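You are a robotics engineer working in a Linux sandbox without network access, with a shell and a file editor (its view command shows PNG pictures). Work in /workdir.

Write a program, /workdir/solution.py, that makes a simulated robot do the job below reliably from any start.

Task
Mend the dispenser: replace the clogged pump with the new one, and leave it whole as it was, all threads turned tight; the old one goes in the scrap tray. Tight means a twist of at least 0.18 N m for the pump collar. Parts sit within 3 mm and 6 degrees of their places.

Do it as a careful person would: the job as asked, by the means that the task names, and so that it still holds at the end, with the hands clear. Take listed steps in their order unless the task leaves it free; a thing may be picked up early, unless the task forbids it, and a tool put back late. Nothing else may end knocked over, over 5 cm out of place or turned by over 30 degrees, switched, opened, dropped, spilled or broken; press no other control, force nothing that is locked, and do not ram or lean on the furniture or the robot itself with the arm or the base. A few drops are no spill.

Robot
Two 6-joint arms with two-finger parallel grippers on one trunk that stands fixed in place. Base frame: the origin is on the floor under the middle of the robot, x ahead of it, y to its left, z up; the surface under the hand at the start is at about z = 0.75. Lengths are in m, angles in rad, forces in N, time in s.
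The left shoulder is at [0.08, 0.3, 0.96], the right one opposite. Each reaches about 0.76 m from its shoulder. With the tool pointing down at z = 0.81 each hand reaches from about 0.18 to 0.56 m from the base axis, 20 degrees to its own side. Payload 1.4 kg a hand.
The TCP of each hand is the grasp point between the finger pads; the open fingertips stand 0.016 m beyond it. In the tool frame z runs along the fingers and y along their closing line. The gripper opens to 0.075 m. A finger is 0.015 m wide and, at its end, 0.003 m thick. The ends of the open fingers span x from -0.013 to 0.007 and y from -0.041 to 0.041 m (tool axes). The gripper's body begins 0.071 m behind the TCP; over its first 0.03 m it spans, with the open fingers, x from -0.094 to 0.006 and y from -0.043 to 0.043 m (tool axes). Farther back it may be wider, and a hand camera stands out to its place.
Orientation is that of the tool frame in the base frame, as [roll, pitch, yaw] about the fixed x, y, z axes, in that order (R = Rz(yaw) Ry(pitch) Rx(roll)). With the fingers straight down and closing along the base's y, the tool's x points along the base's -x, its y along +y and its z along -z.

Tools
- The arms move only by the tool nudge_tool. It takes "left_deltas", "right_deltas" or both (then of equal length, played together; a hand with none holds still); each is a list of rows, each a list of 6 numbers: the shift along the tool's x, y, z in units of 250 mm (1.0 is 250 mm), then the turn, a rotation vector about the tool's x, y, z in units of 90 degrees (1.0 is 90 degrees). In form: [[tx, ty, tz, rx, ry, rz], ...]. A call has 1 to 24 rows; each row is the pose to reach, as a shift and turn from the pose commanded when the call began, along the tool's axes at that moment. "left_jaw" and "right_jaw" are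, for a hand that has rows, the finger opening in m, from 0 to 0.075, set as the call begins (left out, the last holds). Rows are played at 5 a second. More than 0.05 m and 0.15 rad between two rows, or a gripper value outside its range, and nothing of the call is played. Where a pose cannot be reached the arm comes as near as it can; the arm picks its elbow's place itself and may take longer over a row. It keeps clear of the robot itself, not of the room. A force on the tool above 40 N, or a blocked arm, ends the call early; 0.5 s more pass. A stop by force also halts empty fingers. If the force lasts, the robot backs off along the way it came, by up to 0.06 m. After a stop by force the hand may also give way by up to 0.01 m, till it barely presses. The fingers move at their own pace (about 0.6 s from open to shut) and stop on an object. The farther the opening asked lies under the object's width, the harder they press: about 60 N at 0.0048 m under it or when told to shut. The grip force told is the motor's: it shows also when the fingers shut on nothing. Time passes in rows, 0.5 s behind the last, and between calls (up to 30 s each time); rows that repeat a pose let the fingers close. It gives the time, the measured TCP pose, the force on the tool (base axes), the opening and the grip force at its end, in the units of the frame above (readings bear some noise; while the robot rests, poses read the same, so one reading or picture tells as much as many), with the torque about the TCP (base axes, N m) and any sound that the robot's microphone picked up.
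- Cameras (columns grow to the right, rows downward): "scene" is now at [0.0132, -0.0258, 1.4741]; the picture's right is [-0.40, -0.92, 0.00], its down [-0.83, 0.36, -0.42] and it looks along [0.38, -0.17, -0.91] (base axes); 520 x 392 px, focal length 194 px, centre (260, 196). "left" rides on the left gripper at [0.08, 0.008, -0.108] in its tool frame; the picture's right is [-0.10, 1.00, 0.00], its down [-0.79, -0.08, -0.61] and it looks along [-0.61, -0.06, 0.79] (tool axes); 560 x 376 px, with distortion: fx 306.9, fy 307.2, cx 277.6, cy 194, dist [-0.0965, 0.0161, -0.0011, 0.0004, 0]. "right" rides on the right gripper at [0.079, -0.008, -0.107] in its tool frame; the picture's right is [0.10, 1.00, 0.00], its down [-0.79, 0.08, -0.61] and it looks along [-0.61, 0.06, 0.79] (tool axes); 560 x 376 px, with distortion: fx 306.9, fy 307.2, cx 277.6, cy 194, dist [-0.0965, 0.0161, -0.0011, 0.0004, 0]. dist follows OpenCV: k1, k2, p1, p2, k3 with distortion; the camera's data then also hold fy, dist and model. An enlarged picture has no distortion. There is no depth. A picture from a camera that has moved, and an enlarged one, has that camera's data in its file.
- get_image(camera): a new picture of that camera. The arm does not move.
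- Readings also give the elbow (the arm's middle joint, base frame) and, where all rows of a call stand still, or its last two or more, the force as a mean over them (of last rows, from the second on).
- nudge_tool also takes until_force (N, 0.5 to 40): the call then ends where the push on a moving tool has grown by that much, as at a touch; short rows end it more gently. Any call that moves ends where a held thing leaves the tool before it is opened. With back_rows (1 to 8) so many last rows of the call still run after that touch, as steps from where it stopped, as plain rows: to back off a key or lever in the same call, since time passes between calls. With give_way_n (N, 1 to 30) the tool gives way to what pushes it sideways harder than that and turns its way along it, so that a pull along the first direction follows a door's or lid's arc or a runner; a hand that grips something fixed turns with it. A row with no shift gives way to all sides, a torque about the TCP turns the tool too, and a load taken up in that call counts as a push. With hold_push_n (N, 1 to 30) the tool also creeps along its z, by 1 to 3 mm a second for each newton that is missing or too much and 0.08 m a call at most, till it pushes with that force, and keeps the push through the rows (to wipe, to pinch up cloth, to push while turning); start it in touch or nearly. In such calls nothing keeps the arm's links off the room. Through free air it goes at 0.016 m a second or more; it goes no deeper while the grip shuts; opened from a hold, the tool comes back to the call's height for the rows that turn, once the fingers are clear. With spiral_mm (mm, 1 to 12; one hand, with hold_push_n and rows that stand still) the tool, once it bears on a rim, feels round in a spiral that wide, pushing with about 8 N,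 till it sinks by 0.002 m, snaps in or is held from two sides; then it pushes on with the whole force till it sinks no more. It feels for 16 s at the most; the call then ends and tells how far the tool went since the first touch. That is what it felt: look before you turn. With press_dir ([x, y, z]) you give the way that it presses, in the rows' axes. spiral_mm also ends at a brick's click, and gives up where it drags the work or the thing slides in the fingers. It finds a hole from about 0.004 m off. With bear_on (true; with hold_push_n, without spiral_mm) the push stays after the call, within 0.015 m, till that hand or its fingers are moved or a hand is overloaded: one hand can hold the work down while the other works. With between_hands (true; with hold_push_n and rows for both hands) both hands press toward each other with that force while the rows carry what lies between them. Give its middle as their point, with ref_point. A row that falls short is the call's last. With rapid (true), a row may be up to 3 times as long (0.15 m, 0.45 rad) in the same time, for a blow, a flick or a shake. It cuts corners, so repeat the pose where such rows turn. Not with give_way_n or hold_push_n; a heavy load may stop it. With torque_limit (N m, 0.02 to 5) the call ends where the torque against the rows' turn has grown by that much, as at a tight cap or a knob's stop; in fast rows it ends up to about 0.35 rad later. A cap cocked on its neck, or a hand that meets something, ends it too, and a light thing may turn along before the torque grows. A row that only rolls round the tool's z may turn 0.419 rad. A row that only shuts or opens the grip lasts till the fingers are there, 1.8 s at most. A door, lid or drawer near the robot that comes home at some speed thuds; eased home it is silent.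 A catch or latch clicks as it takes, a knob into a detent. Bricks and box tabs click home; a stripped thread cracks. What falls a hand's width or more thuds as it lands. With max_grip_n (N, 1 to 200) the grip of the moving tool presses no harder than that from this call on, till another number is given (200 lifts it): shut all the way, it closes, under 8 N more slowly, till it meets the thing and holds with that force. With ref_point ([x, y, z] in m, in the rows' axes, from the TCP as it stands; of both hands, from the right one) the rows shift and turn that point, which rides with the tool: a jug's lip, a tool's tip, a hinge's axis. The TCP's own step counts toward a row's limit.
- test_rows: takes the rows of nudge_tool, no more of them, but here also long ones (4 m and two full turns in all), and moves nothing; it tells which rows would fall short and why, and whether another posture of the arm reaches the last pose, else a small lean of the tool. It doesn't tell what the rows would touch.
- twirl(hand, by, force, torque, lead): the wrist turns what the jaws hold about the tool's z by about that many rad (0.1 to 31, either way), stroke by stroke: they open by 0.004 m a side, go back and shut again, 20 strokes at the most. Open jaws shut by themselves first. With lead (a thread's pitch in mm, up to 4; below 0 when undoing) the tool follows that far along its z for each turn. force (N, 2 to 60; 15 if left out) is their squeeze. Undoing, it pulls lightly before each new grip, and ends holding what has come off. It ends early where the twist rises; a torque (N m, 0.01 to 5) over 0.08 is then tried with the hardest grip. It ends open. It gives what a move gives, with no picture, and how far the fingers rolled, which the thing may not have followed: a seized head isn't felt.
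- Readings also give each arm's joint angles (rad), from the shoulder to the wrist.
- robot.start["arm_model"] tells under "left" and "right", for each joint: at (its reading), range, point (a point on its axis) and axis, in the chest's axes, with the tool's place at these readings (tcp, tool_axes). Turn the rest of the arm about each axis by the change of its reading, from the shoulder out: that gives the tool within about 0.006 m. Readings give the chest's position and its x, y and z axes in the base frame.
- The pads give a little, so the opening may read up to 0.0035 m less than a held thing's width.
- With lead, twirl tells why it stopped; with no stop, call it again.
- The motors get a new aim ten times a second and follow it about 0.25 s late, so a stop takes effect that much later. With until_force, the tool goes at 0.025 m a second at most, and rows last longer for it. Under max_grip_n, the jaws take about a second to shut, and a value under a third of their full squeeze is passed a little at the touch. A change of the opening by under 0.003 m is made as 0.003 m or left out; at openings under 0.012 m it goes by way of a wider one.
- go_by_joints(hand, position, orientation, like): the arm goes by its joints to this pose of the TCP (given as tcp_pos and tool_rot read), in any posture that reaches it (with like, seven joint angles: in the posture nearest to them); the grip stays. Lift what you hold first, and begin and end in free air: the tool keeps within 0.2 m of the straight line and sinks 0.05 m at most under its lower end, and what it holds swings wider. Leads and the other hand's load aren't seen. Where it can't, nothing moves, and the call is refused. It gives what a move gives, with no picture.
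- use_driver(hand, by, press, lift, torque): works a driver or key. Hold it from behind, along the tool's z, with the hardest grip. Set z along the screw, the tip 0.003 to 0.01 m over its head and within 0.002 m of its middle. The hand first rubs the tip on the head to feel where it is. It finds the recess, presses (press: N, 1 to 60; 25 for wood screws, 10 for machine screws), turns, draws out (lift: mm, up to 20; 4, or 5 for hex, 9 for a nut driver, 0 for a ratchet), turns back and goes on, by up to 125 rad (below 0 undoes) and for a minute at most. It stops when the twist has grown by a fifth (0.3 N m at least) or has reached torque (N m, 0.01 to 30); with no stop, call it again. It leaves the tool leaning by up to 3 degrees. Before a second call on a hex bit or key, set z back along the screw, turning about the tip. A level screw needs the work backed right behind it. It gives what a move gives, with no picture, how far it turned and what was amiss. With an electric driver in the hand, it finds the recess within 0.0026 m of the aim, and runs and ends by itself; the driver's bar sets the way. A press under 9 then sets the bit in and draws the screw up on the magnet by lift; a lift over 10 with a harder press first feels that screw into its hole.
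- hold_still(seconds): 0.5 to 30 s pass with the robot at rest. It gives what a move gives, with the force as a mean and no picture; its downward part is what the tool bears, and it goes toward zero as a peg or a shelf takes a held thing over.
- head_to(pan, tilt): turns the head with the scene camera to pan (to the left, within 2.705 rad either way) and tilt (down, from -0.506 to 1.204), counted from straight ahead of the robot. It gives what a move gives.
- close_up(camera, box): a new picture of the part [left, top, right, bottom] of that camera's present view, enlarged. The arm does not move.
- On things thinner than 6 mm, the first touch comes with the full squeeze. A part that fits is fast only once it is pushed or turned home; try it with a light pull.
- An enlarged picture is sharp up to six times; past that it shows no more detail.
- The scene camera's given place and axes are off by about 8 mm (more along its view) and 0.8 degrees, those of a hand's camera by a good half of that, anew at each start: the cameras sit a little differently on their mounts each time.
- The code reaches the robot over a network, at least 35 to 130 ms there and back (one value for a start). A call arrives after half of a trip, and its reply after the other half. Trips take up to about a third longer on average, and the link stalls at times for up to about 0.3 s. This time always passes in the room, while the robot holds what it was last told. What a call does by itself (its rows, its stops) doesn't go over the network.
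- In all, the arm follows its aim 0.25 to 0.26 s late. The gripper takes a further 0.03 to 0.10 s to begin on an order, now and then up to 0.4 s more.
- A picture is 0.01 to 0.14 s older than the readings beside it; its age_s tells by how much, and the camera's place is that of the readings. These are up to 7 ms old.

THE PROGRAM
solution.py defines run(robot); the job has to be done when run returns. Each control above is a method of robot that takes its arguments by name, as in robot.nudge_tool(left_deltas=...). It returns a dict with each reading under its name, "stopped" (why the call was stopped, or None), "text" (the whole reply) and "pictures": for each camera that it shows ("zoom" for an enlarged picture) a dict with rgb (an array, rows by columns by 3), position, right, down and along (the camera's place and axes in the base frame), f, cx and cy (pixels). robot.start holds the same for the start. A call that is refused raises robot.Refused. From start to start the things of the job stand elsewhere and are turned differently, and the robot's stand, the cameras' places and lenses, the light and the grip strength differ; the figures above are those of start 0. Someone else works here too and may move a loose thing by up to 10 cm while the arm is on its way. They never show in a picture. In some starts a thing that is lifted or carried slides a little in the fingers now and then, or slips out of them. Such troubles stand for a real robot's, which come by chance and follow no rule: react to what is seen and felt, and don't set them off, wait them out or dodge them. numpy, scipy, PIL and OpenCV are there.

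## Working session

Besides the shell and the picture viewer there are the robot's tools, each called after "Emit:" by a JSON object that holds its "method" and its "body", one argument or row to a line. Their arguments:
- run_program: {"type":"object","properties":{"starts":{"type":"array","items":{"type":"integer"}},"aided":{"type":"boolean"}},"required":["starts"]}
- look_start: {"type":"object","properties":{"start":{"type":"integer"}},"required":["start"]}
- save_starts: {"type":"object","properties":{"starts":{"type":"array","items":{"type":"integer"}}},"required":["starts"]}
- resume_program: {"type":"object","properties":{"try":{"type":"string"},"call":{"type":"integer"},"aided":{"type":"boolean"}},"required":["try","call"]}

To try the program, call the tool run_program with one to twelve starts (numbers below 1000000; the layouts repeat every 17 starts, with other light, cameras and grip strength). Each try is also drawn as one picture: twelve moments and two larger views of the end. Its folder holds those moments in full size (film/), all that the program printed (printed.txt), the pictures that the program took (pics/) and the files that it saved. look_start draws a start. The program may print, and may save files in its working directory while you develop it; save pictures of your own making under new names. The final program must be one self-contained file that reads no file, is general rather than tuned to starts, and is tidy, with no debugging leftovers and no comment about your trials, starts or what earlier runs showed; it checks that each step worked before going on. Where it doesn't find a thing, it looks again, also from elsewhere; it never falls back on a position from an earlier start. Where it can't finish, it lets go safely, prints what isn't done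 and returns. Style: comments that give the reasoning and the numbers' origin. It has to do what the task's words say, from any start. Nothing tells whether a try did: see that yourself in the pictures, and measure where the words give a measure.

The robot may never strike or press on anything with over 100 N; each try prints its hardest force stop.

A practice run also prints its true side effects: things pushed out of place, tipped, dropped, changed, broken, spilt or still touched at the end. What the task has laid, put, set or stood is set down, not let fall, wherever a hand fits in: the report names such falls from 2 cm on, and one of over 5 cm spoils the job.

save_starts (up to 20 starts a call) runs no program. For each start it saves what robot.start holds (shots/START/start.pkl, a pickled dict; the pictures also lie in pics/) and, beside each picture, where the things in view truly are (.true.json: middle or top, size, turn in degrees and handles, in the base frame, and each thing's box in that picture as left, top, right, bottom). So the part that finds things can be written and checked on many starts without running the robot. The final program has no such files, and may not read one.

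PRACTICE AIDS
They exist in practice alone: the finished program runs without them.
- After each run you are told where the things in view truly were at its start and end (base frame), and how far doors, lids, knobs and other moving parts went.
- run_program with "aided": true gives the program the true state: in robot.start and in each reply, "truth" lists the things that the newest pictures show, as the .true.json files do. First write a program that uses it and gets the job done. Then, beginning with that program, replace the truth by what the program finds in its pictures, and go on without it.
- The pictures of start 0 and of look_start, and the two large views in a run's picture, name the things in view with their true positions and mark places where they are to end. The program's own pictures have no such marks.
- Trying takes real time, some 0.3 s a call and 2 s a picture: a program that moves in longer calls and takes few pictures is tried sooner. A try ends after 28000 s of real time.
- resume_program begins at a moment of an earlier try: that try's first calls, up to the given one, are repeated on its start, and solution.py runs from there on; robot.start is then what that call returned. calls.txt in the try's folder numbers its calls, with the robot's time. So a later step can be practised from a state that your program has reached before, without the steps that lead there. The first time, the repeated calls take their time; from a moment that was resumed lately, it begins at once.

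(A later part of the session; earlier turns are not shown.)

```bash
cd /workdir; sed -n 280,385p src/85_mender.py; cat src/70_scout.py
```

```text
            T = self.choose("left", name, [(view, None, resting(name, there @ turn @ centred), doubt(3, 1, 1, 6))
                                           for turn in attitudes(name)])
            if T is None:
                continue
            world.rests(name, T)
            wrong = name == "cover" and self.space.cover_reversed("left", view)
            if wrong:
                world.rehang(name, None, waist(name) @ tip(np.pi) @ centred)
            if wrong is not None:
                break
        if abs(world.pose(name)[2, 2]) > 0.5:  # on its side it is less plain, so it is looked at again once it stands
            self.fallen.discard(name)

    def find_nozzle(self):
        """Looks at the head, from other sides if need be, till it is plain where its nozzle points."""
        world = self.world
        for view in self.close_looks("head"):
            turn = nozzle_turn(view, inv(world.camera("left")) @ world.pose("head"))
            if turn is not None:
                return world.rehang("head", world.parent("head"), spin(turn))
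        raise Trouble("the head's nozzle is not to be seen")

    def take_off(self, name):
        world = self.world
        self.steady()
        if name == "collar":
            return self.unscrew()
        if name == "head":  # it turns at a touch, but its place is with the nozzle over a side of the bottle
            self.find_nozzle()
            turn = yaw_of(world.between("bottle", "head"))
            self.seats["head"] = shift(z=SEAT["head"]) @ spin(turn - wrap(turn, np.pi / 2))
        self.take("left", name, self.choose_grip(["left"], name)[1])
        world.gripped("left", name)
        start = world.pose("left")
        if not self.pull(21):
            world.rehang(name, "bottle")
            raise Trouble(f"the {name} does not come off")
        self.lift("left", start)

    def over_bottle(self, z, heading):
        """The frame on the bottle's axis for what the left hand holds, with the hand at this heading."""
        return self.facing("left", self.world.pose("bottle") @ shift(z=z), heading)

    def way_down(self, hand):
        """The handiest attitude in which the hand, at heading 0, can put its thing on the table.

        Returns the frames in which it is let go and in which it comes to rest. It may have to tip the last
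        14 degrees by itself, or to drop by a few millimetres where the fingertips stand out under it."""
        name = self.world.held(hand)
        upright, own = self.facing(hand, np.eye(4), 0), skin(hand_bulk(np.eye(4), GRIPS[name].opening))
        for tilt in rest_tilts(name):
            ways = []
            for side, off in lattice([1, -1], np.arange(-14, 15, 2) * DEG).reshape(-1, 2):
                T = resting(name, tip(side * tilt + off) @ upright)
                lean, low = angles_of(self.holding(hand, T))[1], apply(self.holding(hand, T), own)[:, 2].min()
                drop = max(TABLE_Z + 2 * MM - low, 0)
                if drop < 0.012 and lean > -40 * DEG:
                    settled = tip(side * tilt) @ (spin(side * HEAD_ROLL) if 0 < tilt < np.pi else upright)
                    ways.append((drop + 0.02 * abs(off), shift(z=drop) @ T, resting(name, settled)))
            if ways:
                return min(ways, key=lambda way: way[0])[1:]
        raise NoRoom(f"the {name} can't be put down as it is held")

    def park(self, hand):
        """Puts the held thing on the table: the bottle close by, a part where it can be taken again beside that."""
        world, space, name = self.world, self.space, self.world.held(hand)
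        bottle, (released, settled) = world.place("bottle"), self.way_down(hand)
        places = lattice(np.arange(0.25, 0.52, 0.015), np.arange(-0.1, 0.55, 0.015)).reshape(-1, 2)
        places = places[norm(places - world.chains["left"].base[:2]) < 0.46]  # its reach, pointing down
        # The cover is tall, so it goes farther off and leaves the near room to the others.
        aside = {"bottle": 0, "cover": 0.27, "old pump": -0.14}.get(name, 0.14)
        options = [(0.05 * norm(xy - bottle[:2] - [0, aside]) + 0.02 * (aside > 0 and xy[1] < bottle[1] + 0.06)
                    + 2 * MM * abs(off), (xy, world.chains[hand].ahead(xy) + off))
                   for xy in places for off in np.arange(-120, 121, 20) * DEG]
        obstacles = space.obstacles(world.family(hand))
        to_grip = shift(*-self.holding(hand, released)[:2, 3])
        at = lambda option, T: standing(*option, z=0) @ to_grip @ T

        def worth(option):
            T, grip = at(option, settled), self.holding(hand, at(option, released))
            room = space.footing(name, T, obstacles)
            if room >= 0:
                room = min(room, self.grip_room(hand, name, grip, 0.06 if aside else 0.02))
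            if room >= 0 and tumbled(T):  # it has to be set right from there
                grips = [grip_frame(name, T, *way) for cost, *way in ways_to_right(name, T, True) if not cost]
                room = min(room, max(self.grip_room(self.hand_for(name), name, grip, skip=HANDS) for grip in grips))
            return room

        option = best(options, worth, 0, f"there is no room to put the {name} down")
        self.set_down(hand, at(option, released), at(option, settled))

    @staticmethod
    def hand_for(name):
        return "right" if name == "old pump" else "left"

    def scrap_old_pump(self):
        world = self.world
        if world.held("right") != "old pump":
            self.rest("left")
            self.release()
            self.fetch("old pump")

        def lying(place, z=0.0):
            """The pump in the tray, on its flange and the end of its tube, the hand on top but for a roll."""
            x, y, turn, roll = place
            pump = shift(z=z) @ world.pose("scrap") @ lying_in_scrap(x, y, turn)


# ------------------------------------------------------------------- scout

def novelty(heading, tried):
    """A cost for looking in much the same direction as before."""
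    return sum(0.01 * (1 + np.cos(heading - old)) ** 2 for old in tried)


class Scout(Rig):
    """The robot's eyes."""

    SEEN = 0.42  # share of an outline that lies on edges; where the thing isn't, chance gives up to 0.3
    SURE = 0.62  # below this, a wider search may well find a better place
    FAR = 0.5 * MM, 4 * MM, 15 * MM  # how far a thing is taken to have moved unseen, at each wider search

    def __init__(self, robot):
        super().__init__(robot)
        self.astray = {"scrap", "spares", "bottle"}  # things that have to be looked for
        self.fallen = set()  # parts that may not be upright any more
        self.lenses = {camera: View(picture) for camera, picture in robot.start["pictures"].items()}

    def whole_picture(self, camera):
        return self.world.note_view(camera, View(self.call("get_image", camera=camera)["pictures"][camera]))

    def picture(self, camera, points, margin):
        """A picture, enlarged to some points of the room and `margin` metres round them."""
        lens, points = self.lenses[camera], apply(inv(self.world.camera(camera)), points)
        pixels, pad = lens.pixels(points), lens.f * margin / max(points[:, 2].min(), 0.05)
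        low, high = np.clip([pixels.min(0) - pad, pixels.max(0) + pad], 0, lens.size)
        size = lens.size * np.clip(((high - low) / lens.size).max(), 1 / 6 if camera == "scene" else 1 / 3, 1)
        if size[0] > 0.85 * lens.size[0]:
            return self.whole_picture(camera)
        corner = np.clip((low + high - size) / 2, 0, lens.size - size)
        reply = self.call("close_up", camera=camera, box=[int(v) for v in np.r_[corner, corner + size]])
        return self.world.note_view(camera, View(reply["pictures"]["zoom"]))

    def see(self, camera, *names, around=None, margin=0.012):
        """Looks at things and all that is on them. Returns the fit if they are there, give or take a little.

        around: points to enlarge the picture to, if not to all of these things."""
        world = self.world
        roots = list(dict.fromkeys(map(world.root, names)))
        names = [name for root in roots for name in world.family(root)]
        view = self.picture(camera, world.skin(*names) if around is None else around, margin)
        tries, known, doubted = [], world.P, Counter()
        for far in self.FAR:
            world.P = known.copy()
            if camera in HANDS:  # the gears' play, and the picture's age
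                world.loosen(camera + " rest", min(far, 3 * MM) * np.repeat([1, 4], 3))
            for root in roots:
                world.shake(root, self.FAR[doubted[root]])
            fit, basis = world.match(camera, view, names)
            if len(tries) < 2 or fit.found > self.SURE:  # so wide a search always finds something
                tries.append((fit.score - 3 * sum(doubted.values()), world.P, fit, basis))
            poor = [root for root in roots if fit.share[root] < self.SURE]
            if not poor:
                break
            doubted.update(poor)
        _, world.P, fit, basis = max(tries, key=lambda entry: entry[0])
        if fit.found < self.SEEN or fit.score < 6:
            world.P = known
            return None
        world.accept(fit, basis)
        return fit

    def must_see(self, camera, name, *more, **options):
        """As see; the second picture, if one is needed, is a wider one."""
        fit = self.see(camera, name, *more, **options) or self.see(camera, name, *more, margin=0.04)
        if not fit:
            if self.world.parent(self.world.root(name)) is None:
                self.astray.add(self.world.root(name))
            raise Trouble(f"the {name} is not where it was")
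        return fit

    def choose(self, camera, name, suspects, least=SEEN):
        """Tries a thing in several places. Keeps the best and returns its frame, if one is good.

        suspects: (picture, parent, frame, doubt) of each."""
        world, tries = self.world, []
        with world.supposing():
            for view, *place in suspects:
                world.put(name, *place)
                fit, basis = world.match(camera, view, world.family(name))
                if min(fit.found, fit.share[name]) > least and fit.gain[name] > 6:
                    tries.append((fit.gain[name] - 0.5 * fit.z @ fit.z, place, fit, basis))
        if not tries:
            return None
        _, place, fit, basis = max(tries, key=lambda entry: entry[0])
        world.put(name, *place)
        world.accept(fit, basis)
        self.astray.discard(name)
        return place[1]

    def table_picture(self):
        """The part of the table that the hands reach, and a little more."""
        self.call("head_to", pan=0, tilt=1.1)
        self.whole_picture("scene")  # for where the camera is now
        return self.picture("scene", lattice([0.17, 0.7], [-0.62, 0.56], [TABLE_Z]).reshape(-1, 3), 0)

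    def on_table(self, camera, overview, name):
        """Suspects for a lost thing, picked by colour, each place in a picture that is enlarged to it."""
        world, places = self.world, []
        if SHAPES[name][0].colour:
            for T in likely_places(overview, world.camera(camera), name):
                if name == "bottle":  # of a square's four like turns, the last known one is kept
                    off = yaw_of(world.pose(name)) - yaw_of(T)
                    T = T @ spin(off - wrap(off, np.pi / 2))
                places.append([T @ spin(turn * DEG) for turn in range(-45, 45, 15)])  # a fit mends 8 degrees
        else:
            turned = list(attitudes(name)) if name in self.fallen else [np.eye(4)]
            places = self.space.patches(camera, overview, name, turned)
        for frames in places:
            view = self.picture(camera, skin([pair for T in frames for pair in bulk_at(name, T)]), 0.04)
            # The height is left loose at first: an outline that is 1 % too large would put it 7 mm too near.
            yield from ((view, None, T, doubt(10, 5, 0.5, 8)) for T in frames)

    def fallen_back(self, camera, name):
        """Suspects for a part that may have dropped onto the bottle or into the block that it was over."""
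        world, last = self.world, self.world.pose(name)
        for parent, z in (("bottle", SEAT.get(name)), ("spares", SPARE_SEAT if name == "new pump" else None)):
            if z and norm((last - world.pose(parent))[:2, 3]) < 0.04 and (fit := self.see(camera, parent, margin=0.06)):
                turn = spin(yaw_of(last) - yaw_of(world.pose(parent)))
                yield from ((fit.view, parent, shift(z=z + more) @ turn, doubt(1, 3, 3, 5)) for more in (0, 0.01))

    def in_scrap(self, camera):
        """Suspects for the old pump in the scrap tray."""
        fit = self.see(camera, "scrap")
        return [(fit.view, "scrap", lying_in_scrap(0, y, turn * DEG), doubt(11, 2, 1, 8)) for turn in range(0, 360, 15)
                if fit for y in ((-0.025, 0, 0.025) if abs(wrap(turn, 180)) <= 15 else (0,))]

    def check_scrap(self):
        """The old pump counts as in the tray only if all of it is within the rim."""
        world, rim = self.world, SHAPES["scrap"][0].points.max(0)
        if (np.abs(apply(inv(world.pose("scrap")), world.skin("old pump"))) > rim)[:, :2].any():
            world.rehang("old pump", None)

    def locate(self, camera, overview, name):
        """Looks for a lost thing wherever it may be. Tells whether it was found."""
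        suspects = [*self.on_table(camera, overview, name), *self.fallen_back(camera, name)]
        T = self.choose(camera, name, suspects + (self.in_scrap(camera) if name == "old pump" else []))
        if T is not None and self.world.parent(name) is None:
            self.world.shake(name, 3 * MM)
            self.world.rests(name, T)
        elif self.world.parent(name) == "scrap":
            self.check_scrap()
        return T is not None

    def lookouts(self, place):
        """Takes a hand, high over all things, to one side of a place after the other. Yields the hand."""
        tried = [bearing(place)]  # the head's camera has looked that way
        views = [(heading, tool([*(place - distance * toward(heading))[:2], 1.05], heading, lean * DEG))
                 for heading in np.arange(0, 360, 15) * DEG for distance, lean in ((0.11, 0), (0.2, 15), (0.3, 25))]
        for _ in range(3):
            options = [(novelty(heading, tried), (hand, T))
                       for hand in HANDS if not self.world.held(hand) for heading, T in views]
            hand, goal = best(options, lambda option: self.space.room(option[0], option[1:], 0.075), 0,
                              "there is no other side to look from")
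            tried.append(angles_of(goal)[0])
            self.travel(hand, goal, jaw=0.075)
            yield hand
```

```bash
cd /workdir; cat src/80_handler.py; cat src/60_rig.py; ls -t dev/*.py /tmp/*.py | head -8
```

```text
# ----------------------------------------------------------------- handler

# The jaws' opening on the way in and out, what they read on the thing (m), and their squeeze (N).
Grip = namedtuple("Grip", "opening width force")
GRIPS = {"bottle": Grip(0.075, 0.0575, 40), "cover": Grip(0.066, 0.052, 30), "head": Grip(0.04, 0.021, 25),
         "collar": Grip(0.048, 0.037, 45), "old pump": Grip(0.024, 0.007, 15), "new pump": Grip(0.024, 0.007, 15)}
BOTTLE_WEIGHT = 4.5  # N; the parts weigh next to nothing


def grip_frame(name, T, heading, lean):
    """The tool frame for taking a thing that rests at T. The fingertips reach 16 mm past the TCP."""
    if tumbled(T):  # with the fingertips 6 mm past its axis; the head below its nozzle, a pump by its stem
        up = {"cover": 50, "collar": 9, "head": 4}.get(name, 127)
        return back(tool(apply(T, up * MM * UP), heading, lean), 0.01)
    if name == "bottle":  # high enough for the camera to clear the table, and the fingers' rack the cover by 8 mm
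        up, short = 76 + 0.5 * (78 - lean / DEG), 12 + 0.15 * (78 - lean / DEG)
    elif "pump" in name:  # by the stem, with the fingers' lowest corner 3 mm over the boss
        up, short = 118 + 16 * np.cos(lean) + 6 * np.sin(lean), 6.4 * np.sin(lean)
    else:  # the small parts as low as leaves 4 mm under the fingertips
        up, short = 72 if name == "cover" else 20, 0.25 * max(lean / DEG - 22, 0)
    return tool(apply(T, up * MM * UP) - short * MM * toward(heading), heading, lean)


def ways_to_right(name, T, anyhow):
    """As ways_to_take, for a part that lies on its side or stands on its top.

    Close to the table the hand can lean from -35 to 48 degrees, so one carry tips a part by nearly a right angle."""
    along = bearing(T[:3, 2])  # where its top points
    if tilt_of(T) > 135 * DEG:
        headings = np.arange(0, 360, 15) * DEG
        useful = [(heading, lean) for heading in headings for lean in (48, -35)]
    else:
        headings = along, along + np.pi
        # A pump is then held as if it had been taken from the side. Leaning back, a finger would meet the nozzle.
        leans_back = {"old pump": (-14, -22), "new pump": (-30, -22), "head": ()}.get(name, (-35, -28))
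        useful = [(along, lean) for lean in leans_back]
        useful += [(along + np.pi, lean) for lean in (48, 42) if "pump" not in name]
    ways = [(0, way) for way in useful if anyhow or "pump" in name]
    ways += [(ROOMY + abs(lean) * 0.1 * MM, (heading, lean)) for heading in headings for lean in range(-24, 49, 12)
             if anyhow and (lean >= 0 or name != "head")]
    return [(cost, heading, lean * DEG) for cost, (heading, lean) in ways]


def ways_to_take(name, T, anyhow):
    """(cost, heading, lean) of the grips on a thing that rests at T.

    anyhow: also those that serve only to set a part down again, in a better place or attitude."""
    if tumbled(T):
        return ways_to_right(name, T, anyhow)
    round_about = [(0, heading * DEG) for heading in range(0, 360, 15)]
    if name == "bottle":  # by its flat sides
        headings, leans = [(0, yaw_of(T) + k * np.pi / 2) for k in range(4)], (78, 68, 58)
    elif name == "head":  # with the nozzle between the fingers
        # Toward the camera it stands clear of them; the other way it has room only within 15 degrees.
        headings = [(abs(off) * 0.15 * MM, yaw_of(T) + (end + off) * DEG)
                    for end, offs in ((90, range(-36, 37, 12)), (-90, (-12, 0, 12))) for off in offs]
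        leans = 12, 22, 0
    else:
        # At 12 degrees an upright push runs through the wrist, so the soft joints don't tilt the hand.
        # The collar is taken square for the wrist to roll it, the old pump from the side to be laid down.
        headings = round_about
        leans = {"cover": (12, 22), "collar": (0, 8), "old pump": (70, 62), "new pump": (20, 30, 40, 50)}[name]
    if anyhow:
        leans = 12, 24, 0, 36, -12, 46, -24
    return [(cost + k * 3 * MM, heading, lean * DEG) for cost, heading in headings for k, lean in enumerate(leans)]


class Handler(Scout):
    """Takes things, carries them and sets them down."""

    def __init__(self, robot):
        super().__init__(robot)
        self.fingers_at = dict.fromkeys(HANDS)  # the thing that is between a hand's fingers, gripped or not

    def rest(self, hand):
        """To the side and up, where the hand hides nothing of the table from the scene camera."""
        side = 1 if hand == "left" else -1
        if self.fingers_at[hand] and self.world.held(hand) in (None, "bottle"):
            raise Trouble(f"the {hand} hand is not clear of the {self.fingers_at[hand]}")
        # With a part in it, the hand stays over the table.
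        options = [(0.1 * (x + y), tool([0.26 + x, (0.42 - y) * side, 1.0], 30 * DEG * side, 25 * DEG))
                   for x in (0, 0.04, 0.08) for y in (0, 0.04, 0.08)]
        inland = lambda T: min(self.space.read_map(self.space.to_edge, T[:3, 3]) - 0.03, ROOMY)
        self.travel(hand, best(options, inland) if self.world.held(hand) else options[0][1])
        self.feel(hand)

    def awkward(self, hand, T):
        """A small cost for headings that take the wrist from its middle."""
        return 2 * MM * abs(wrap(angles_of(T)[0] - self.world.chains[hand].ahead(T[:3, 3])))

    def company(self, name):
        """The things that the fingers may come close to for a grip on this one."""
        return self.world.family(self.world.root(name)) + ["scrap"] * (name == "old pump")

    def grip_room(self, hand, name, goal, lift=0.02, skip=()):
        """The room for going in to a grip, for lifting from there, and for the camera to see it."""
        frames, skip = [goal, back(goal, 0.035), shift(z=lift) @ goal], [*skip, *self.company(name)]
        room = self.space.sight(hand, goal, skip) + 5 * MM
        if name == "bottle":  # far out, the arm can't be wound up enough to lift it
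            room = min(room, self.WIND_UP - BOTTLE_WEIGHT * self.world.chains[hand].softness(frames[2]))
        return room if room < 0 else min(room, self.space.room(hand, frames, GRIPS[name].opening, skip))

    def choose_grip(self, hands, name, ends=(), anyhow=False):
        """The roomiest (hand, tool frame, end) for a thing.

        ends: (cost, frame) pairs; the grip must also serve with the thing at one of these."""
        T, lift, options = self.world.pose(name), self.way_up(name), []
        for hand in (hand for hand in hands if not self.world.held(hand)):
            for cost, heading, lean in ways_to_take(name, T, anyhow):
                goal = grip_frame(name, T, heading, lean)
                options += [(cost + more + self.awkward(hand, goal) + self.awkward(hand, end @ inv(T) @ goal),
                             (hand, goal, end)) for more, end in ends or [(0, T)]]

        def worth(option):
            hand, goal, end = option
            room = self.grip_room(hand, name, goal, lift)
            return min(room, self.grip_room(hand, name, end @ inv(T) @ goal)) if ends and room > 0 else room

        return best(options, worth, 0, f"there is no room to take the {name}")

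    def stance(self, hand, goal, opening, distance):
        """A frame about so far before a grip, from which the camera sees the thing."""
        heading, lean, _ = angles_of(goal)
        options = [(abs(more) * 0.15 * MM + 0.02 * abs(1 - part),
                    back(tool(goal[:3, 3], heading, lean + more * DEG), part * distance))
                   for more in (0, -12, 12, -24, 24, -36) for part in (1, 0.75, 2)]
        return best(options, lambda T: self.space.room(hand, [T], opening), -3 * MM, f"the {hand} hand has no way in")

    def approach(self, hand, name, goal):
        self.travel(hand, self.stance(hand, goal, GRIPS[name].opening, 0.1), jaw=GRIPS[name].opening)
        self.must_see(hand, name, margin=0.035)

    def take(self, hand, name, goal):
        """Shuts the jaws on a thing, going in by stages and looking at each."""
        world, grip = self.world, GRIPS[name]
        on_it = inv(world.pose(name)) @ goal
        goal = lambda: world.pose(name) @ on_it
        if norm(world.place(hand) - goal()[:3, 3]) > 0.075:
            self.approach(hand, name, goal())
        self.travel(hand, self.stance(hand, goal(), grip.opening, 0.045), jaw=grip.opening, pace=0.015)
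        self.must_see(hand, name)
        self.move(hand, back(goal(), 0.03), pace=0.01)
        self.see(hand, name, around=world.skin(name))
        self.settle(hand, back(goal(), 0.028), 1.5 * MM)
        if self.space.room(hand, [goal()], grip.opening, self.company(name)) < -3 * MM:
            raise Trouble(f"there is no room at the {name}")
        self.fingers_at[hand] = name
        for way in (0.02, 0.01, 0):  # in one go, friction would lead it up to 5 mm aside
            self.move(hand, back(goal(), way), pace=0.005)
        self.see(hand, name, around=world.skin(name))
        self.settle(hand, goal())
        self.shut(hand, name)

    def shut(self, hand, name):
        grip = GRIPS[name]
        if abs(self.jaws(hand, 0, grip.force) - grip.width) > 2.5 * MM:
            raise Trouble(f"the jaws read {self.world.width(hand) / MM:.0f} mm on the {name}")

    def weight(self, hand):
        return -BOTTLE_WEIGHT * UP * (self.world.held(hand) == "bottle")

    def feel(self, hand):
        """Checks by the opening that the hand still has what it took."""
        name = self.world.held(hand)
        if name and self.world.width(hand) < GRIPS[name].width - 3.5 * MM:
            self.world.rehang(name, None)
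            self.astray.add(name)
            self.fallen.add(name)
            raise Trouble(f"the {name} slipped out of the {hand} hand")

    def inspect(self, hand):
        """Checks that the hand still has what it took, and sees how that lies in the fingers."""
        self.feel(hand)
        world, name = self.world, self.world.held(hand)
        fit = self.see(hand, name)
        if not fit or fit.found < self.SURE:  # it may have swung between the pads
            view, T = self.picture(hand, world.skin(name), 0.04), world.between(hand, name)
            swung = [(view, hand, tip(angle * DEG) @ T, doubt(3, 3, 6, 2)) for angle in range(-90, 91, 15) if angle]
            if self.choose(hand, name, swung, self.SURE) is None and not fit:
                self.must_see(hand, name)

    def holding(self, hand, T):
        """The tool frame that brings what the hand holds to T."""
        return T @ inv(self.world.between(hand, self.world.held(hand)))

    def facing(self, hand, T, heading):
        """T turned about the upright so that, with the held thing there, the hand has this heading."""
        turn = heading - angles_of(self.holding(hand, T))[0]
        return frame(rotation(turn * UP) @ T[:3, :3], T[:3, 3])

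    def way_up(self, name):
        """How far a thing has to rise to be clear of what it sits in or on."""
        world = self.world
        own, others = world.skin(name), world.skin(*set(world.things) - set(world.family(name)))
        foot = own[own[:, 2].argmin()]
        near = norm(others[:, :2] - world.place(name)[:2]) < norm(own[:, :2] - world.place(name)[:2]).max() + 5 * MM
        return max(others[near, 2].max(initial=0) + 0.012 - foot[2], 0.02)

    def lift(self, hand, start=None):
        """Lifts the held thing clear, up the vertical through the tool frame `start`."""
        now = self.world.pose(hand)
        start = now if start is None else shift(z=now[2, 3] - start[2, 3]) @ start
        self.move(hand, start, shift(z=self.way_up(self.world.held(hand))) @ start, load=self.weight(hand), pace=0.01)
        self.inspect(hand)

    def bring(self, hand, T, pace=0.03):
        """Carries the held thing to T."""
        self.travel(hand, self.holding(hand, T), load=self.weight(hand), pace=pace)
        self.inspect(hand)
        self.settle(hand, self.holding(hand, T), 2 * MM)

    def open(self, hand, onto=None, load=FREE):
        """Unwinds the soft joints first, or the hand would spring as it lets go. onto: what gets the held thing."""
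        with suppress(Trouble):
            self.bear(hand, load)
        if self.world.held(hand):
            self.world.rehang(self.world.held(hand), onto)
        self.jaws(hand, GRIPS[self.fingers_at[hand]].opening)
        self.world.loosen(hand + " rest", doubt(1, 1, 0.4, 0.4))

    def back_off(self, hand):
        self.edge_to(hand, back(self.world.pose(hand), 0.04), self.company(self.fingers_at[hand]))
        self.fingers_at[hand] = None

    def set_down(self, hand, T, settled=None):
        """Sets the held thing on the table at T. settled: the frame that it then tips into, if it does."""
        world, name = self.world, self.world.held(hand)
        self.bring(hand, shift(z=0.025 if name == "bottle" else 0.015) @ T, pace=0.015 if name == "bottle" else 0.03)
        slack = 0.004 + 3 * world.height_doubt(name)
        if abs(self.lower(hand, self.holding(hand, T), slack + 0.004)) > slack:
            self.space.bumps.append(T[:3, 3])
            raise Trouble(f"the {name} does not rest on the table")
        self.feel(hand)
        self.open(hand)
        if settled is not None:
            world.rehang(name, None, inv(T) @ settled)
        world.rests(name, T if settled is None else settled)
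        self.see(hand, name)
        self.back_off(hand)
        self.must_see(hand, name)


# --------------------------------------------------------------------- rig

FREE = np.zeros(3)  # no force on the tool


class Rig:
    """The robot, moved in true coordinates."""

    WIND_UP = 0.055  # m that the command may lead the tool; from 0.06 m the robot takes the arm for blocked
    ROW_UNITS = np.repeat([0.25, np.pi / 2], 3)

    def __init__(self, robot):
        self.robot, self.world = robot, World(robot.start)
        self.space = Space(self.world)
        self.aim = dict(self.world.read)  # the commanded poses, from which rows count
        self.heard = ""

    def call(self, name, **arguments):
        try:
            reply = getattr(self.robot, name)(**arguments)
        except self.robot.Refused as refusal:
            raise Trouble(f"the robot refused {name}: {refusal}")
        self.world.note(reply)
        self.heard += str(reply.get("heard", ""))
        return reply

    def force(self, hand):
        return np.array(self.world.readings[hand + "_contact_force"])

    def rows(self, hand, aims):
        return {hand + "_deltas": [list(untwist(inv(self.aim[hand]) @ T) / self.ROW_UNITS) for T in aims]}

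    def play(self, hand, aims, jaw=None, **options):
        """Commands one pose after the other."""
        if jaw is not None:
            options[hand + "_jaw"] = float(jaw)
        for first in range(0, len(aims), 24):
            part = aims[first:first + 24]
            reply = self.call("nudge_tool", **self.rows(hand, part), **options)
            self.aim[hand] = part[-1]
            if reply["stopped"] or "out of reach" in reply["text"]:
                # A stop leaves both hands commanded to where they are.
                self.aim.update({h: self.world.read[h] for h in (HANDS if reply["stopped"] else [hand])})
                raise Trouble(f"the {hand} hand was stopped: {reply['stopped'] or 'out of reach'}")

    def aim_for(self, hand, goal, load):
        """The command that brings a hand to a true frame.

        load: the force on the tool there, which the soft joints must be wound
        up against. With None they stay wound up as they are."""
        read, now, aim = self.world.as_read(hand, goal), self.world.read[hand], self.aim[hand]
        if load is None:
            return frame(read[:3, :3] @ now[:3, :3].T @ aim[:3, :3], aim[:3, 3] + read[:3, 3] - now[:3, 3])
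        chain = self.world.chains[hand]
        q, _ = chain.solve(read, self.world.q[hand])
        T, _, J = chain.forward(q)
        return read @ inv(T) @ chain.forward(q - J[:3].T @ load / chain.STIFFNESS)[0]

    def move(self, hand, *goals, load=None, pace=0.03, **options):
        """In straight lines through true frames, `pace` metres a row."""
        aims = [self.aim[hand]]
        for goal in goals:
            aims += self.world.chains[hand].line(aims[-1], self.aim_for(hand, goal, load), pace)
        self.play(hand, aims[1:] + aims[-1:] * (2 if len(aims) > 4 else 0), **options)  # a long move rings out

    def edge_to(self, hand, goal, skip=()):
        """A short move. At the end of its reach the hand leans and shifts, in the plane between its fingers."""
        heading, lean, roll = angles_of(goal)
        changes = sorted(lattice([0, 0.02, -0.02], np.array([0, 12, -12, 24, -24]) * DEG).reshape(-1, 2),
                         key=lambda change: np.abs(change) @ [1, 0.08])
        for k, (ahead, more) in enumerate(changes):
            T = tool(goal[:3, 3] + ahead * toward(heading), heading, lean + more, roll)
            if k == 0 or self.space.room(hand, [T], self.world.width(hand), skip) > -3 * MM:
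                aims = self.world.chains[hand].line(self.aim[hand], self.aim_for(hand, T, FREE), 0.02)
                if "short" not in self.call("test_rows", **self.rows(hand, aims))["text"]:
                    return self.move(hand, T, load=FREE, pace=0.01)
        raise Trouble(f"the {hand} arm is at the end of its reach")

    def bear(self, hand, load):
        """Stays where it is, under this force on the tool."""
        self.move(hand, self.world.pose(hand), load=load, pace=0.008)

    def settle(self, hand, goal, within=MM):
        """The soft joints stop short, so the rest of the way is asked for again."""
        for _ in range(4):
            now = self.world.pose(hand)
            miss = (goal - now)[:3, 3] * [1, 1, 0.4]  # friction holds the height more loosely
            if norm(miss) < within and norm(untwist(inv(now) @ goal)[3:]) < 15 * within:
                return
            if norm(self.force(hand)) > 14:  # friction and the bottle give up to 10 N
                self.bear(hand, FREE)
                raise Trouble(f"something is in the {hand} hand's way")
            self.move(hand, goal)

    def travel(self, hand, goal, jaw=None, load=FREE, skip=(), pace=0.03):
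        """To a true frame by a free way."""
        opening = max(self.world.width(hand), jaw or 0)
        self.move(hand, *self.space.route(hand, goal, opening, skip), load=load, jaw=jaw, pace=pace)
        if norm(self.world.place(hand) - goal[:3, 3]) > 0.02:
            raise Trouble(f"something holds the {hand} hand back")

    def jaws(self, hand, opening, force=None):
        options = {} if force is None else {"max_grip_n": force}
        self.play(hand, [self.aim[hand]], opening, **options)
        return self.world.width(hand)

    def lower(self, hand, goal, depth=0.012):
        """Down the vertical through a true frame till the hand is held up, `depth` past it at most.

        Returns how far above the frame it stopped. Friction both stalls the joints for a
        while and reads as up to 3 N, so it takes a stall and a push together."""
        above = lambda: self.world.place(hand)[2] - goal[2, 3]
        still, step = 0, 0.004
        while above() > -depth and still < (2 if self.force(hand)[2] > 3 else 12):
            before = above()
            self.move(hand, shift(z=before - step) @ goal, pace=0.004)
            still = still + 1 if before - above() < 0.35 * step else 0
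        return above()
dev/_resume.py
/tmp/b.py
/tmp/a.py
/tmp/e.py
dev/slip.py
/tmp/unused.py
dev/dbg.py
/tmp/body.py
```

```bash
cd /workdir; cat /tmp/b.py; echo ------; cat /tmp/body.py; echo ----; cat dev/dbg.py | head -120; grep -n "def nozzle_turn" -A32 src/30_vision.py; cat runs/052*/log.txt | head -70
```

```text
def go(m):
    w=m.world
    m.see('left','bottle'); tell(m,'head','bottle')
    base=angles_of(w.pose('right'))[0]
    for off in (-120,-90,-60,-30,0,30,60,90,120):
      for lean in (12,40):
        try:
            goal=grip_frame('head',w.pose('head'),base+off*DEG,lean*DEG)
            T=back(goal,.06)
            if m.space.room('left',[T],.04)<0: continue
            m.travel('left',T); Log.say('>> VIEW',off,lean,Log.n)
            m.see('left','bottle'); m.see('left','head',around=w.skin('head'),margin=.02); tell(m,'head','bottle')
        except Trouble as t: Log.say(t)
------
def go(m):
    m.survey(); tell(m,'old pump'); Log.say(m.world.parent('old pump')); m.scrap_old_pump(); tell(m,'old pump'); Log.say(m.world.parent('old pump'))
----
import pickle,copy,sys,traceback
np.set_printoptions(precision=2,suppress=True,linewidth=170)
TN={'bottle':'hand wash dispenser','cover':'dust cover','head':'pump head','collar':'pump collar','old pump':'clogged pump','new pump':'new pump','spares':'green spares tray','scrap':'scrap tray'}
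def truth_pose(t): return standing(t['centre'],t['yaw']*DEG,t['foot_top_z'][0])
def drawfit(view,fit,text='',sc=1):
    im=cv2.resize(view.rgb,None,fx=sc,fy=sc,interpolation=cv2.INTER_CUBIC)
    if hasattr(fit,'marks'):
        for u,g in zip(fit.where,fit.good): cv2.circle(im,tuple(int(round(v)) for v in (u+.5)*sc-.5),1,(0,255,0) if g else (255,0,255),-1)
    cv2.putText(im,text,(3,im.shape[0]-6),0,0.42,(255,255,0),1,cv2.LINE_AA)
    return im
def tile(ims,cols,out='/workdir/m.png'):
    h=max(i.shape[0] for i in ims);w=max(i.shape[1] for i in ims)
    W=np.zeros((h*((len(ims)+cols-1)//cols),w*cols,3),np.uint8)
    for k,i in enumerate(ims): W[h*(k//cols):h*(k//cols)+i.shape[0],w*(k%cols):w*(k%cols)+i.shape[1]]=i
    cv2.imwrite(out,W[...,::-1])
_Fit_init=Fit.__init__
def _fi(self,view,bodies,scene,z,*a,**k):
    _Fit_init(self,view,bodies,scene,z,*a,**k)
    if hasattr(self,'marks'): self.where=self.marks.pixels(scene(self.z)[0])
Fit.__init__=_fi
def shares(fit): return ' '.join('%s %.2f/%d'%(n,fit.share[n],fit.gain[n]) for n in fit.share)
class Log:
    """dev only: logs every call, and world + picture at each match."""
    lines=[]; looks=[]; calls=[]; truth={}; n=0; pic=None; tag=''
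    @classmethod
    def say(c,*a):
        c.lines.append(' '.join(str(x) for x in a)); open('log.txt','w').write('\n'.join(c.lines)+'\n')
    @classmethod
    def save(c): pickle.dump(c.states,open('states.pkl','wb')); pickle.dump(c.looks,open('looks.pkl','wb')); pickle.dump(c.calls,open('calls.pkl','wb'))
def extra(r): return ' | '.join(l for l in r['text'].split('\n') if l.strip() and not any(l.startswith(k) for k in('t:','left_','right_','chest','head pan','left joints','right joints','truth')))[:400]
if 'Rig' in globals():
    _call=Rig.call
    def _c(self,name,**kw):
        r=_call(self,name,**kw); Log.n+=1
        Log.calls.append((name,kw,{a:b for a,b in r.items() if a not in('pictures','arm_model')}))
        if r.get('truth'):
            for t in r['truth']: Log.truth[t['name']]=dict(t,n=Log.n)
        for k,p in (r.get('pictures') or {}).items():
            Log.pic=dict({a:b for a,b in p.items() if a!='rgb'},file='%03d_%s.png'%(Log.n,k))
        if name not in("get_image","close_up","test_rows"):
            h=kw.get('hand') or ('right' if 'right_deltas' in kw else 'left')
            o={k:(np.round(v,3).tolist() if not isinstance(v,(str,bool)) else v) for k,v in kw.items() if 'deltas' not in k and k!='hand'}
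            d=kw.get(h+'_deltas')
            if h+'_tcp_pos' in r:
                Log.say(' #%d t%.0f %s %s'%(Log.n,r['t'],name[:5],h[0]),'' if d is None else '%dx%s'%(len(d),np.round(np.array(d[-1])*[250,250,250,90,90,90],1).tolist()),o or '','p',np.round(self.world.place(h)*1e3,1).tolist(),'F',r[h+'_contact_force'],'Mz',r[h+'_moment'][2],'w %.1f g %.0f'%(r[h+'_width']*1e3,r[h+'_grip_force']),extra(r))
        return r
    Rig.call=_c
    _match=World.match
    def _m(self,camera,view,names,*a,**k):
        st={k_:copy.deepcopy(v) for k_,v in self.__dict__.items() if k_ not in('chains','readings')}
        st['readings']={a_:b for a_,b in self.readings.items() if a_ not in('pictures','truth','arm_model','text')}
        if Log.pic and sum(e['n']==Log.n for e in Log.looks[-8:])<6: Log.looks.append(dict(n=Log.n,tag=Log.tag,camera=camera,names=list(names),pic=Log.pic,state=st,truth=dict(Log.truth)))
        fit,basis=_match(self,camera,view,names,*a,**k)
        if Log.pic: Log.say(' #%d look %s x%.1f z2 %.0f'%(Log.n,camera,view.f/307,fit.z@fit.z),shares(fit))
        return fit,basis
    World.match=_m
def tell(rig,*names):
    for n in names:
        t=Log.truth.get(TN[n]); s='    = %s'%n
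        if n in rig.world.things:
            T=rig.world.pose(n); s+=' est %s yaw %.0f tilt %.1f'%(np.round(T[:3,3]*1e3,1).tolist(),yaw_of(T)/DEG,tilt_of(T)/DEG)
        if t: s+=' TRUE(#%d) %s z %s yaw %s tilt %s'%(t['n'],t['centre'],t['foot_top_z'],t['yaw'],t['tilt'])
        Log.say(s)

def state_of(m):
    w={k:v for k,v in m.world.__dict__.items() if k not in('chains','readings')}
    w['chains']={h:c.__dict__ for h,c in m.world.chains.items()}
    w['readings']={a:b for a,b in m.world.readings.items() if a not in('pictures','truth','arm_model','text')}
    own={k:v for k,v in m.__dict__.items() if k not in('robot','world','space','lenses','rise','survey')}
    return dict(world=w,own=own,bumps=m.space.bumps,maps=(m.space.to_edge.astype(np.float16),m.space.to_clutter.astype(np.float16)),lenses={c:(v.f,v.centre,v.size) for c,v in m.lenses.items()},n=Log.n)
def restore(robot,S):
    m=Mender.__new__(Mender); m.robot=robot; m.fallen=set(); m.__dict__.update(S['own']); w=m.world=World.__new__(World); w.__dict__.update(S['world']); w.chains={}
    for h,d in S['world']['chains'].items(): w.chains[h]=Chain.__new__(Chain); w.chains[h].__dict__.update(d)
    m.space=Space(w); m.space.bumps=list(S.get("bumps",[])); m.space.to_edge,m.space.to_clutter=[a.astype(float) for a in S['maps']]; m.lenses={}
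    for c,(f,ce,si) in S['lenses'].items(): v=m.lenses[c]=View.__new__(View); v.f,v.centre,v.size=f,ce,si
    Log.base=S['n']+S.get('base',0)
    return m
Log.states={}; Log.base=0; Log.depth=0
def _step(name):
    f=getattr(Mender,name)
    def g(self,*a,**k):
        if name=='steady' and self.steadied or name=='release' and not self.steadied: return f(self,*a,**k)
        label=name+' '+' '.join(x for x in a if isinstance(x,str))
        Log.say('>>',label,'@%d'%Log.n,'t%.0f'%self.world.readings.get('t',0)); Log.states.setdefault(Log.n,pickle.dumps(dict(state_of(self),base=Log.base)))
        if name=='withdraw': Log.say('!! TROUBLE',sys.exc_info()[1],[(t.name,t.lineno) for t in traceback.extract_tb(sys.exc_info()[2])if t.name not in('g','_c')][2:])
        r=f(self,*a,**k)
        if name in('survey',): tell(self,'bottle','spares','scrap')
        if name in('carry_bottle','steady'): tell(self,'bottle')
        if name in('sits_right','take_off','repark','find_attitude'): tell(self,a[0])
        if name=='locate': tell(self,a[2])
        if name=='find_nozzle': tell(self,'head','bottle')
        return r
    setattr(Mender,name,g)
if 'Mender' in globals():
    for _n in('survey','carry_bottle','steady','take_off','park','scrap_old_pump','put_on','screw_on','release','fetch','way_on','withdraw','sits_right','set_down','unscrew','find_nozzle','aim_nozzle','make_room','find_attitude','repark','let_go','locate'):
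        if hasattr(Mender,_n): _step(_n)

if 'Mender' in globals():
    _put=World.put
    def _p(self,name,parent,T,sigma):
        if sigma is World.SEATED and name in self.things and self.parent(name)=='bottle' and Log.n: Log.say('SEATED',name,untwist(inv(T)@self.between('bottle',name))*[1e3,1e3,1e3,57,57,57])
        _put(self,name,parent,T,sigma)
    World.put=_p
if 'Mender' in globals():
    _lower=Rig.lower
    def _l(self,hand,goal,*a,**k):
        r=_lower(self,hand,goal,*a,**k); Log.say('LOWER %.1f'%(r*1e3)); return r
    Rig.lower=_l
249:def nozzle_turn(view, T):
250-    """How far a head at T (camera axes) is to be turned to have its nozzle where the picture has it, or None.
251-
252-    From some sides the nozzle is black on black, but its top always has the very shade of the head's top."""
253-    colours = lambda points: view.colours(view.pixels(apply(T, points * MM)))
254-    own = np.median(colours(lattice([-5, 0, 5], [-5, 0, 5], [22])[:, :, 0]), (0, 1))
255-    turns = np.arange(-180, 180, 2) * DEG
256-
257-    def alike(xs, ys):
258-        points = lattice(xs, ys, [20]).reshape(-1, 3)
259-        ratios = np.log((colours(np.array([apply(spin(turn), points) for turn in turns])) + 8) / (own + 8))
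260-        shade = ratios.mean(2)
261-        return np.exp(-(shade / 0.25) ** 2 - (norm(ratios - shade[..., None]) / 0.1) ** 2).mean(1)
262-
263-    across, along = np.arange(-2, 3), np.arange(-18, -12)
264-    votes = alike(across, along) * (1 - (2 * alike([-4.5, 4.5], along) + alike(across, [-22])) / 3)
265-    top, off = votes.max(), wrap(turns - turns[votes.argmax()])
266-    if top < max(0.35, 2 * votes[np.abs(off) > 30 * DEG].max()):
267-        return None
268-    return turns[votes.argmax()] + np.average(off, weights=np.maximum(votes - top / 2, 0))
269-
270-
271-def likely_places(view, eye, name):
272-    """Where on the table a thing of one colour may stand: that colour within its outline, bare wood round it.
273-
274-    The wood tells the dispenser from its drawings on the leaflet."""
275-    solid = SHAPES[name][0]
276-    corners = solid.points[4::8]
277-    inside = solid.middle + np.vstack([k * (corners - solid.middle) for k in (0.4, 0.8)])
278-    foot = corners[:4] + np.sign(corners[:4]) * [0.015, 0.015, 0]
279-    around = np.vstack([foot + t * (np.roll(foot, 1, 0) - foot) for t in (0, 0.25, 0.5, 0.75)])
280-    places = lattice(np.arange(0.2, 0.72, 0.007), np.arange(-0.65, 0.65, 0.007), [TABLE_Z]).reshape(-1, 3)
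281-    looks = {colour: likeness(colour, view.smooth).astype(np.float32) for colour in (solid.colour, "wood")}
 #1 look left x1.8 z2 0 bottle 0.63/18 collar 0.86/32 head 0.87/55 new pump 0.50/0
    = head est [376.6, 155.9, 892.9] yaw -58 tilt 0.0 TRUE(#1) [0.358, 0.159, 0.904] z [0.893, 0.915] yaw -56.0 tilt 0
    = bottle est [377.0, 156.4, 750.0] yaw -58 tilt 0.0 TRUE(#1) [0.362, 0.162, 0.81] z [0.75, 0.871] yaw -53.0 tilt 0
 #2 t785 nudge l 15x[-7.2, 12.5, -17.4, 19.2, 1.5, 90.6]  p [373.4, 169.5, 969.9] F [-0.8, 0.1, -0.2] Mz 0.0 w 40.2 g 0 
>> VIEW -120 12 2
 #3 look left x2.0 z2 1 bottle 0.71/24 collar 0.87/32 head 0.90/50 new pump 0.67/0
 #4 look left x2.9 z2 0 bottle 0.57/15 collar 0.81/41 head 0.88/74 new pump 0.60/1
 #4 look left x2.9 z2 0 bottle 0.74/22 collar 0.83/42 head 0.83/69 new pump 0.80/2
    = head est [376.5, 156.2, 893.3] yaw -56 tilt 0.0 TRUE(#4) [0.358, 0.159, 0.904] z [0.893, 0.915] yaw -56.0 tilt 0
    = bottle est [377.3, 156.8, 750.0] yaw -56 tilt 0.0 TRUE(#4) [0.362, 0.162, 0.81] z [0.75, 0.871] yaw -53.0 tilt 0
 #5 t788 nudge l 6x[24.8, 0.6, 12.4, 1.3, -29.5, -0.2]  p [369.8, 199.2, 957.1] F [1.3, 0.4, 0.0] Mz 0.03 w 40.2 g 0 
>> VIEW -120 40 5
 #6 look left x2.0 z2 1 bottle 0.88/30 collar 0.86/33 head 0.90/48 new pump 0.87/9
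 #7 look left x2.9 z2 1 bottle 0.89/1 collar 0.84/31 head 0.88/67 new pump 0.73/9
    = head est [376.2, 157.1, 893.4] yaw -56 tilt 0.1 TRUE(#7) [0.358, 0.159, 0.904] z [0.893, 0.915] yaw -56.0 tilt 0
    = bottle est [377.0, 157.7, 750.0] yaw -56 tilt 0.0 TRUE(#7) [0.362, 0.162, 0.81] z [0.75, 0.871] yaw -53.0 tilt 0
 #8 t791 nudge l 11x[-27.9, -5.3, 2.9, -15.2, 28.0, -26.9]  p [367.1, 167.5, 970.1] F [1.9, 1.0, 0.4] Mz 0.0 w 40.2 g 0 
>> VIEW -90 12 8
 #9 look left x2.0 z2 0 bottle 0.72/35 collar 0.79/30 head 0.84/53 new pump 0.67/0
 #10 look left x2.9 z2 1 bottle 0.72/27 collar 0.83/48 head 0.80/68 new pump 0.40/0
    = head est [376.4, 156.9, 893.4] yaw -56 tilt 0.0 TRUE(#10) [0.358, 0.159, 0.904] z [0.893, 0.915] yaw -56.0 tilt 0
    = bottle est [377.2, 157.5, 750.0] yaw -56 tilt 0.0 TRUE(#10) [0.362, 0.162, 0.81] z [0.75, 0.871] yaw -53.0 tilt 0
 #11 t794 nudge l 6x[25.8, 0.0, 17.6, 1.6, -28.4, -0.8]  p [349.7, 189.9, 958.5] F [0.9, -0.7, 0.6] Mz 0.02 w 40.2 g 0 
>> VIEW -90 40 11
 #12 look left x2.1 z2 1 bottle 0.66/24 collar 0.78/32 head 0.94/56 new pump 0.70/6
 #13 look left x2.9 z2 0 bottle 0.60/4 collar 0.71/27 head 0.91/77 new pump 0.81/12
 #13 look left x2.9 z2 0 bottle 0.63/4 collar 0.67/25 head 0.92/77 new pump 0.78/11
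    = head est [375.9, 156.7, 893.4] yaw -56 tilt 0.1 TRUE(#13) [0.358, 0.159, 0.904] z [0.893, 0.915] yaw -56.0 tilt 0
    = bottle est [376.7, 157.4, 750.0] yaw -56 tilt 0.0 TRUE(#13) [0.362, 0.162, 0.81] z [0.75, 0.871] yaw -53.0 tilt 0
 #14 t797 nudge l 10x[-32.1, -6.2, -1.3, -14.8, 27.0, -26.4]  p [362.5, 162.0, 970.7] F [-0.7, 0.8, -0.4] Mz 0.01 w 40.2 g 0 
>> VIEW -60 12 14
 #15 look left x2.0 z2 0 bottle 0.64/22 collar 0.88/35 head 0.77/50 new pump 0.00/0
 #16 look left x2.9 z2 0 bottle 0.46/8 collar 0.86/51 head 0.78/70 new pump 0.33/0
 #16 look left x2.9 z2 1 bottle 0.81/26 collar 0.87/52 head 0.77/70 new pump 0.25/0
    = head est [376.4, 156.4, 893.4] yaw -54 tilt 0.0 TRUE(#16) [0.358, 0.159, 0.904] z [0.893, 0.915] yaw -56.0 tilt 0
    = bottle est [377.2, 157.1, 750.0] yaw -54 tilt 0.0 TRUE(#16) [0.362, 0.162, 0.81] z [0.75, 0.871] yaw -53.0 tilt 0
 #17 t800 nudge l 6x[26.3, 0.3, 18.5, 0.5, -27.8, -0.5]  p [336.6, 171.1, 957.8] F [1.2, 0.3, 1.1] Mz -0.03 w 40.2 g 0 
>> VIEW -60 40 17
 #18 look left x2.0 z2 1 bottle 0.85/33 collar 0.91/40 head 0.90/54 new pump 0.77/8
 #19 look left x2.9 z2 0 bottle 0.50/1 collar 0.80/35 head 0.78/63 new pump 0.80/10
 #19 look left x2.9 z2 1 bottle 0.61/2 collar 0.83/37 head 0.89/77 new pump 0.80/11
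 #19 look left x2.9 z2 0 bottle 0.78/3 collar 0.83/37 head 0.89/77 new pump 0.80/11
    = head est [375.6, 156.9, 893.4] yaw -57 tilt 0.0 TRUE(#19) [0.358, 0.159, 0.904] z [0.893, 0.915] yaw -56.0 tilt 0
    = bottle est [376.5, 157.6, 750.0] yaw -56 tilt 0.0 TRUE(#19) [0.362, 0.162, 0.81] z [0.75, 0.871] yaw -53.0 tilt 0
 #20 t804 nudge l 10x[-33.4, -5.3, -2.9, -13.6, 26.8, -26.7]  p [361.2, 154.0, 971.6] F [-1.0, 0.0, 0.4] Mz -0.03 w 40.2 g 0 
>> VIEW -30 12 20
 #21 look left x2.0 z2 0 bottle 0.65/21 collar 0.89/34 head 0.83/52 new pump 0.33/0
 #22 look left x2.9 z2 0 bottle 0.60/14 collar 0.82/47 head 0.85/76 new pump 0.25/0
 #22 look left x2.9 z2 0 bottle 0.54/11 collar 0.84/49 head 0.87/80 new pump 0.25/0
 #22 look left x2.9 z2 0 bottle 0.53/10 collar 0.84/49 head 0.87/80 new pump 0.25/0
    = head est [376.7, 157.3, 893.4] yaw -57 tilt 0.0 TRUE(#22) [0.358, 0.159, 0.904] z [0.893, 0.915] yaw -56.0 tilt 0
    = bottle est [377.5, 157.9, 750.0] yaw -57 tilt 0.0 TRUE(#22) [0.362, 0.162, 0.81] z [0.75, 0.871] yaw -52.0 tilt 0
 #23 t808 nudge l 6x[25.0, 0.7, 14.8, -0.3, -28.7, 0.1]  p [333.2, 151.5, 955.9] F [0.4, -0.3, 0.7] Mz -0.02 w 40.2 g 0 
>> VIEW -30 40 23
 #24 look left x2.0 z2 0 bottle 0.62/10 collar 0.24/-2 head 0.78/32 new pump 0.00/0
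 #24 look left x2.0 z2 0 bottle 0.73/14 collar 0.26/-2 head 0.72/28 new pump 0.00/0
 #25 look left x2.9 z2 0 bottle 0.14/0 collar 0.22/-3 head 0.75/44 new pump 0.00/0
 #25 look left x2.9 z2 0 bottle 0.00/0 collar 0.21/-3 head 0.73/43 new pump 0.00/0
 #25 look left x2.9 z2 0 bottle 0.00/0 collar 0.21/-3 head 0.73/42 new pump 0.00/0
    = head est [376.5, 156.8, 893.4] yaw -57 tilt 0.0 TRUE(#25) [0.358, 0.159, 0.904] z [0.893, 0.915] yaw -56.0 tilt 0
    = bottle est [377.3, 157.4, 750.0] yaw -57 tilt 0.0 TRUE(#25) [0.362, 0.162, 0.81] z [0.75, 0.871] yaw -52.0 tilt 0
 #26 t813 nudge l 12x[-31.6, -5.5, 0.1, -13.1, 27.9, -27.1]  p [363.4, 148.5, 970.3] F [-1.7, 0.6, 0.2] Mz 0.01 w 40.2 g 0 
>> VIEW 0 12 26
 #27 look left x2.0 z2 0 bottle 0.68/20 collar 0.82/30 head 0.82/49 new pump 0.00/0
 #28 look left x2.9 z2 0 bottle 0.60/19 collar 0.79/46 head 0.88/78 new pump 0.50/0
 #28 look left x2.9 z2 0 bottle 0.65/23 collar 0.79/45 head 0.90/81 new pump 0.50/0
    = head est [377.1, 157.0, 893.4] yaw -57 tilt 0.0 TRUE(#28) [0.358, 0.159, 0.904] z [0.893, 0.915] yaw -56.0 tilt 0
    = bottle est [378.0, 157.6, 750.0] yaw -56 tilt 0.0 TRUE(#28) [0.362, 0.162, 0.81] z [0.75, 0.871] yaw -52.0 tilt 0
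 #29 t816 nudge l 7x[-2.8, -4.9, 0.0, -6.2, -0.0, -29.3]  p [370.1, 144.7, 970.7] F [-1.0, 0.8, -0.4] Mz -0.02 w 40.2 g 0 
>> VIEW 30 12 29
```

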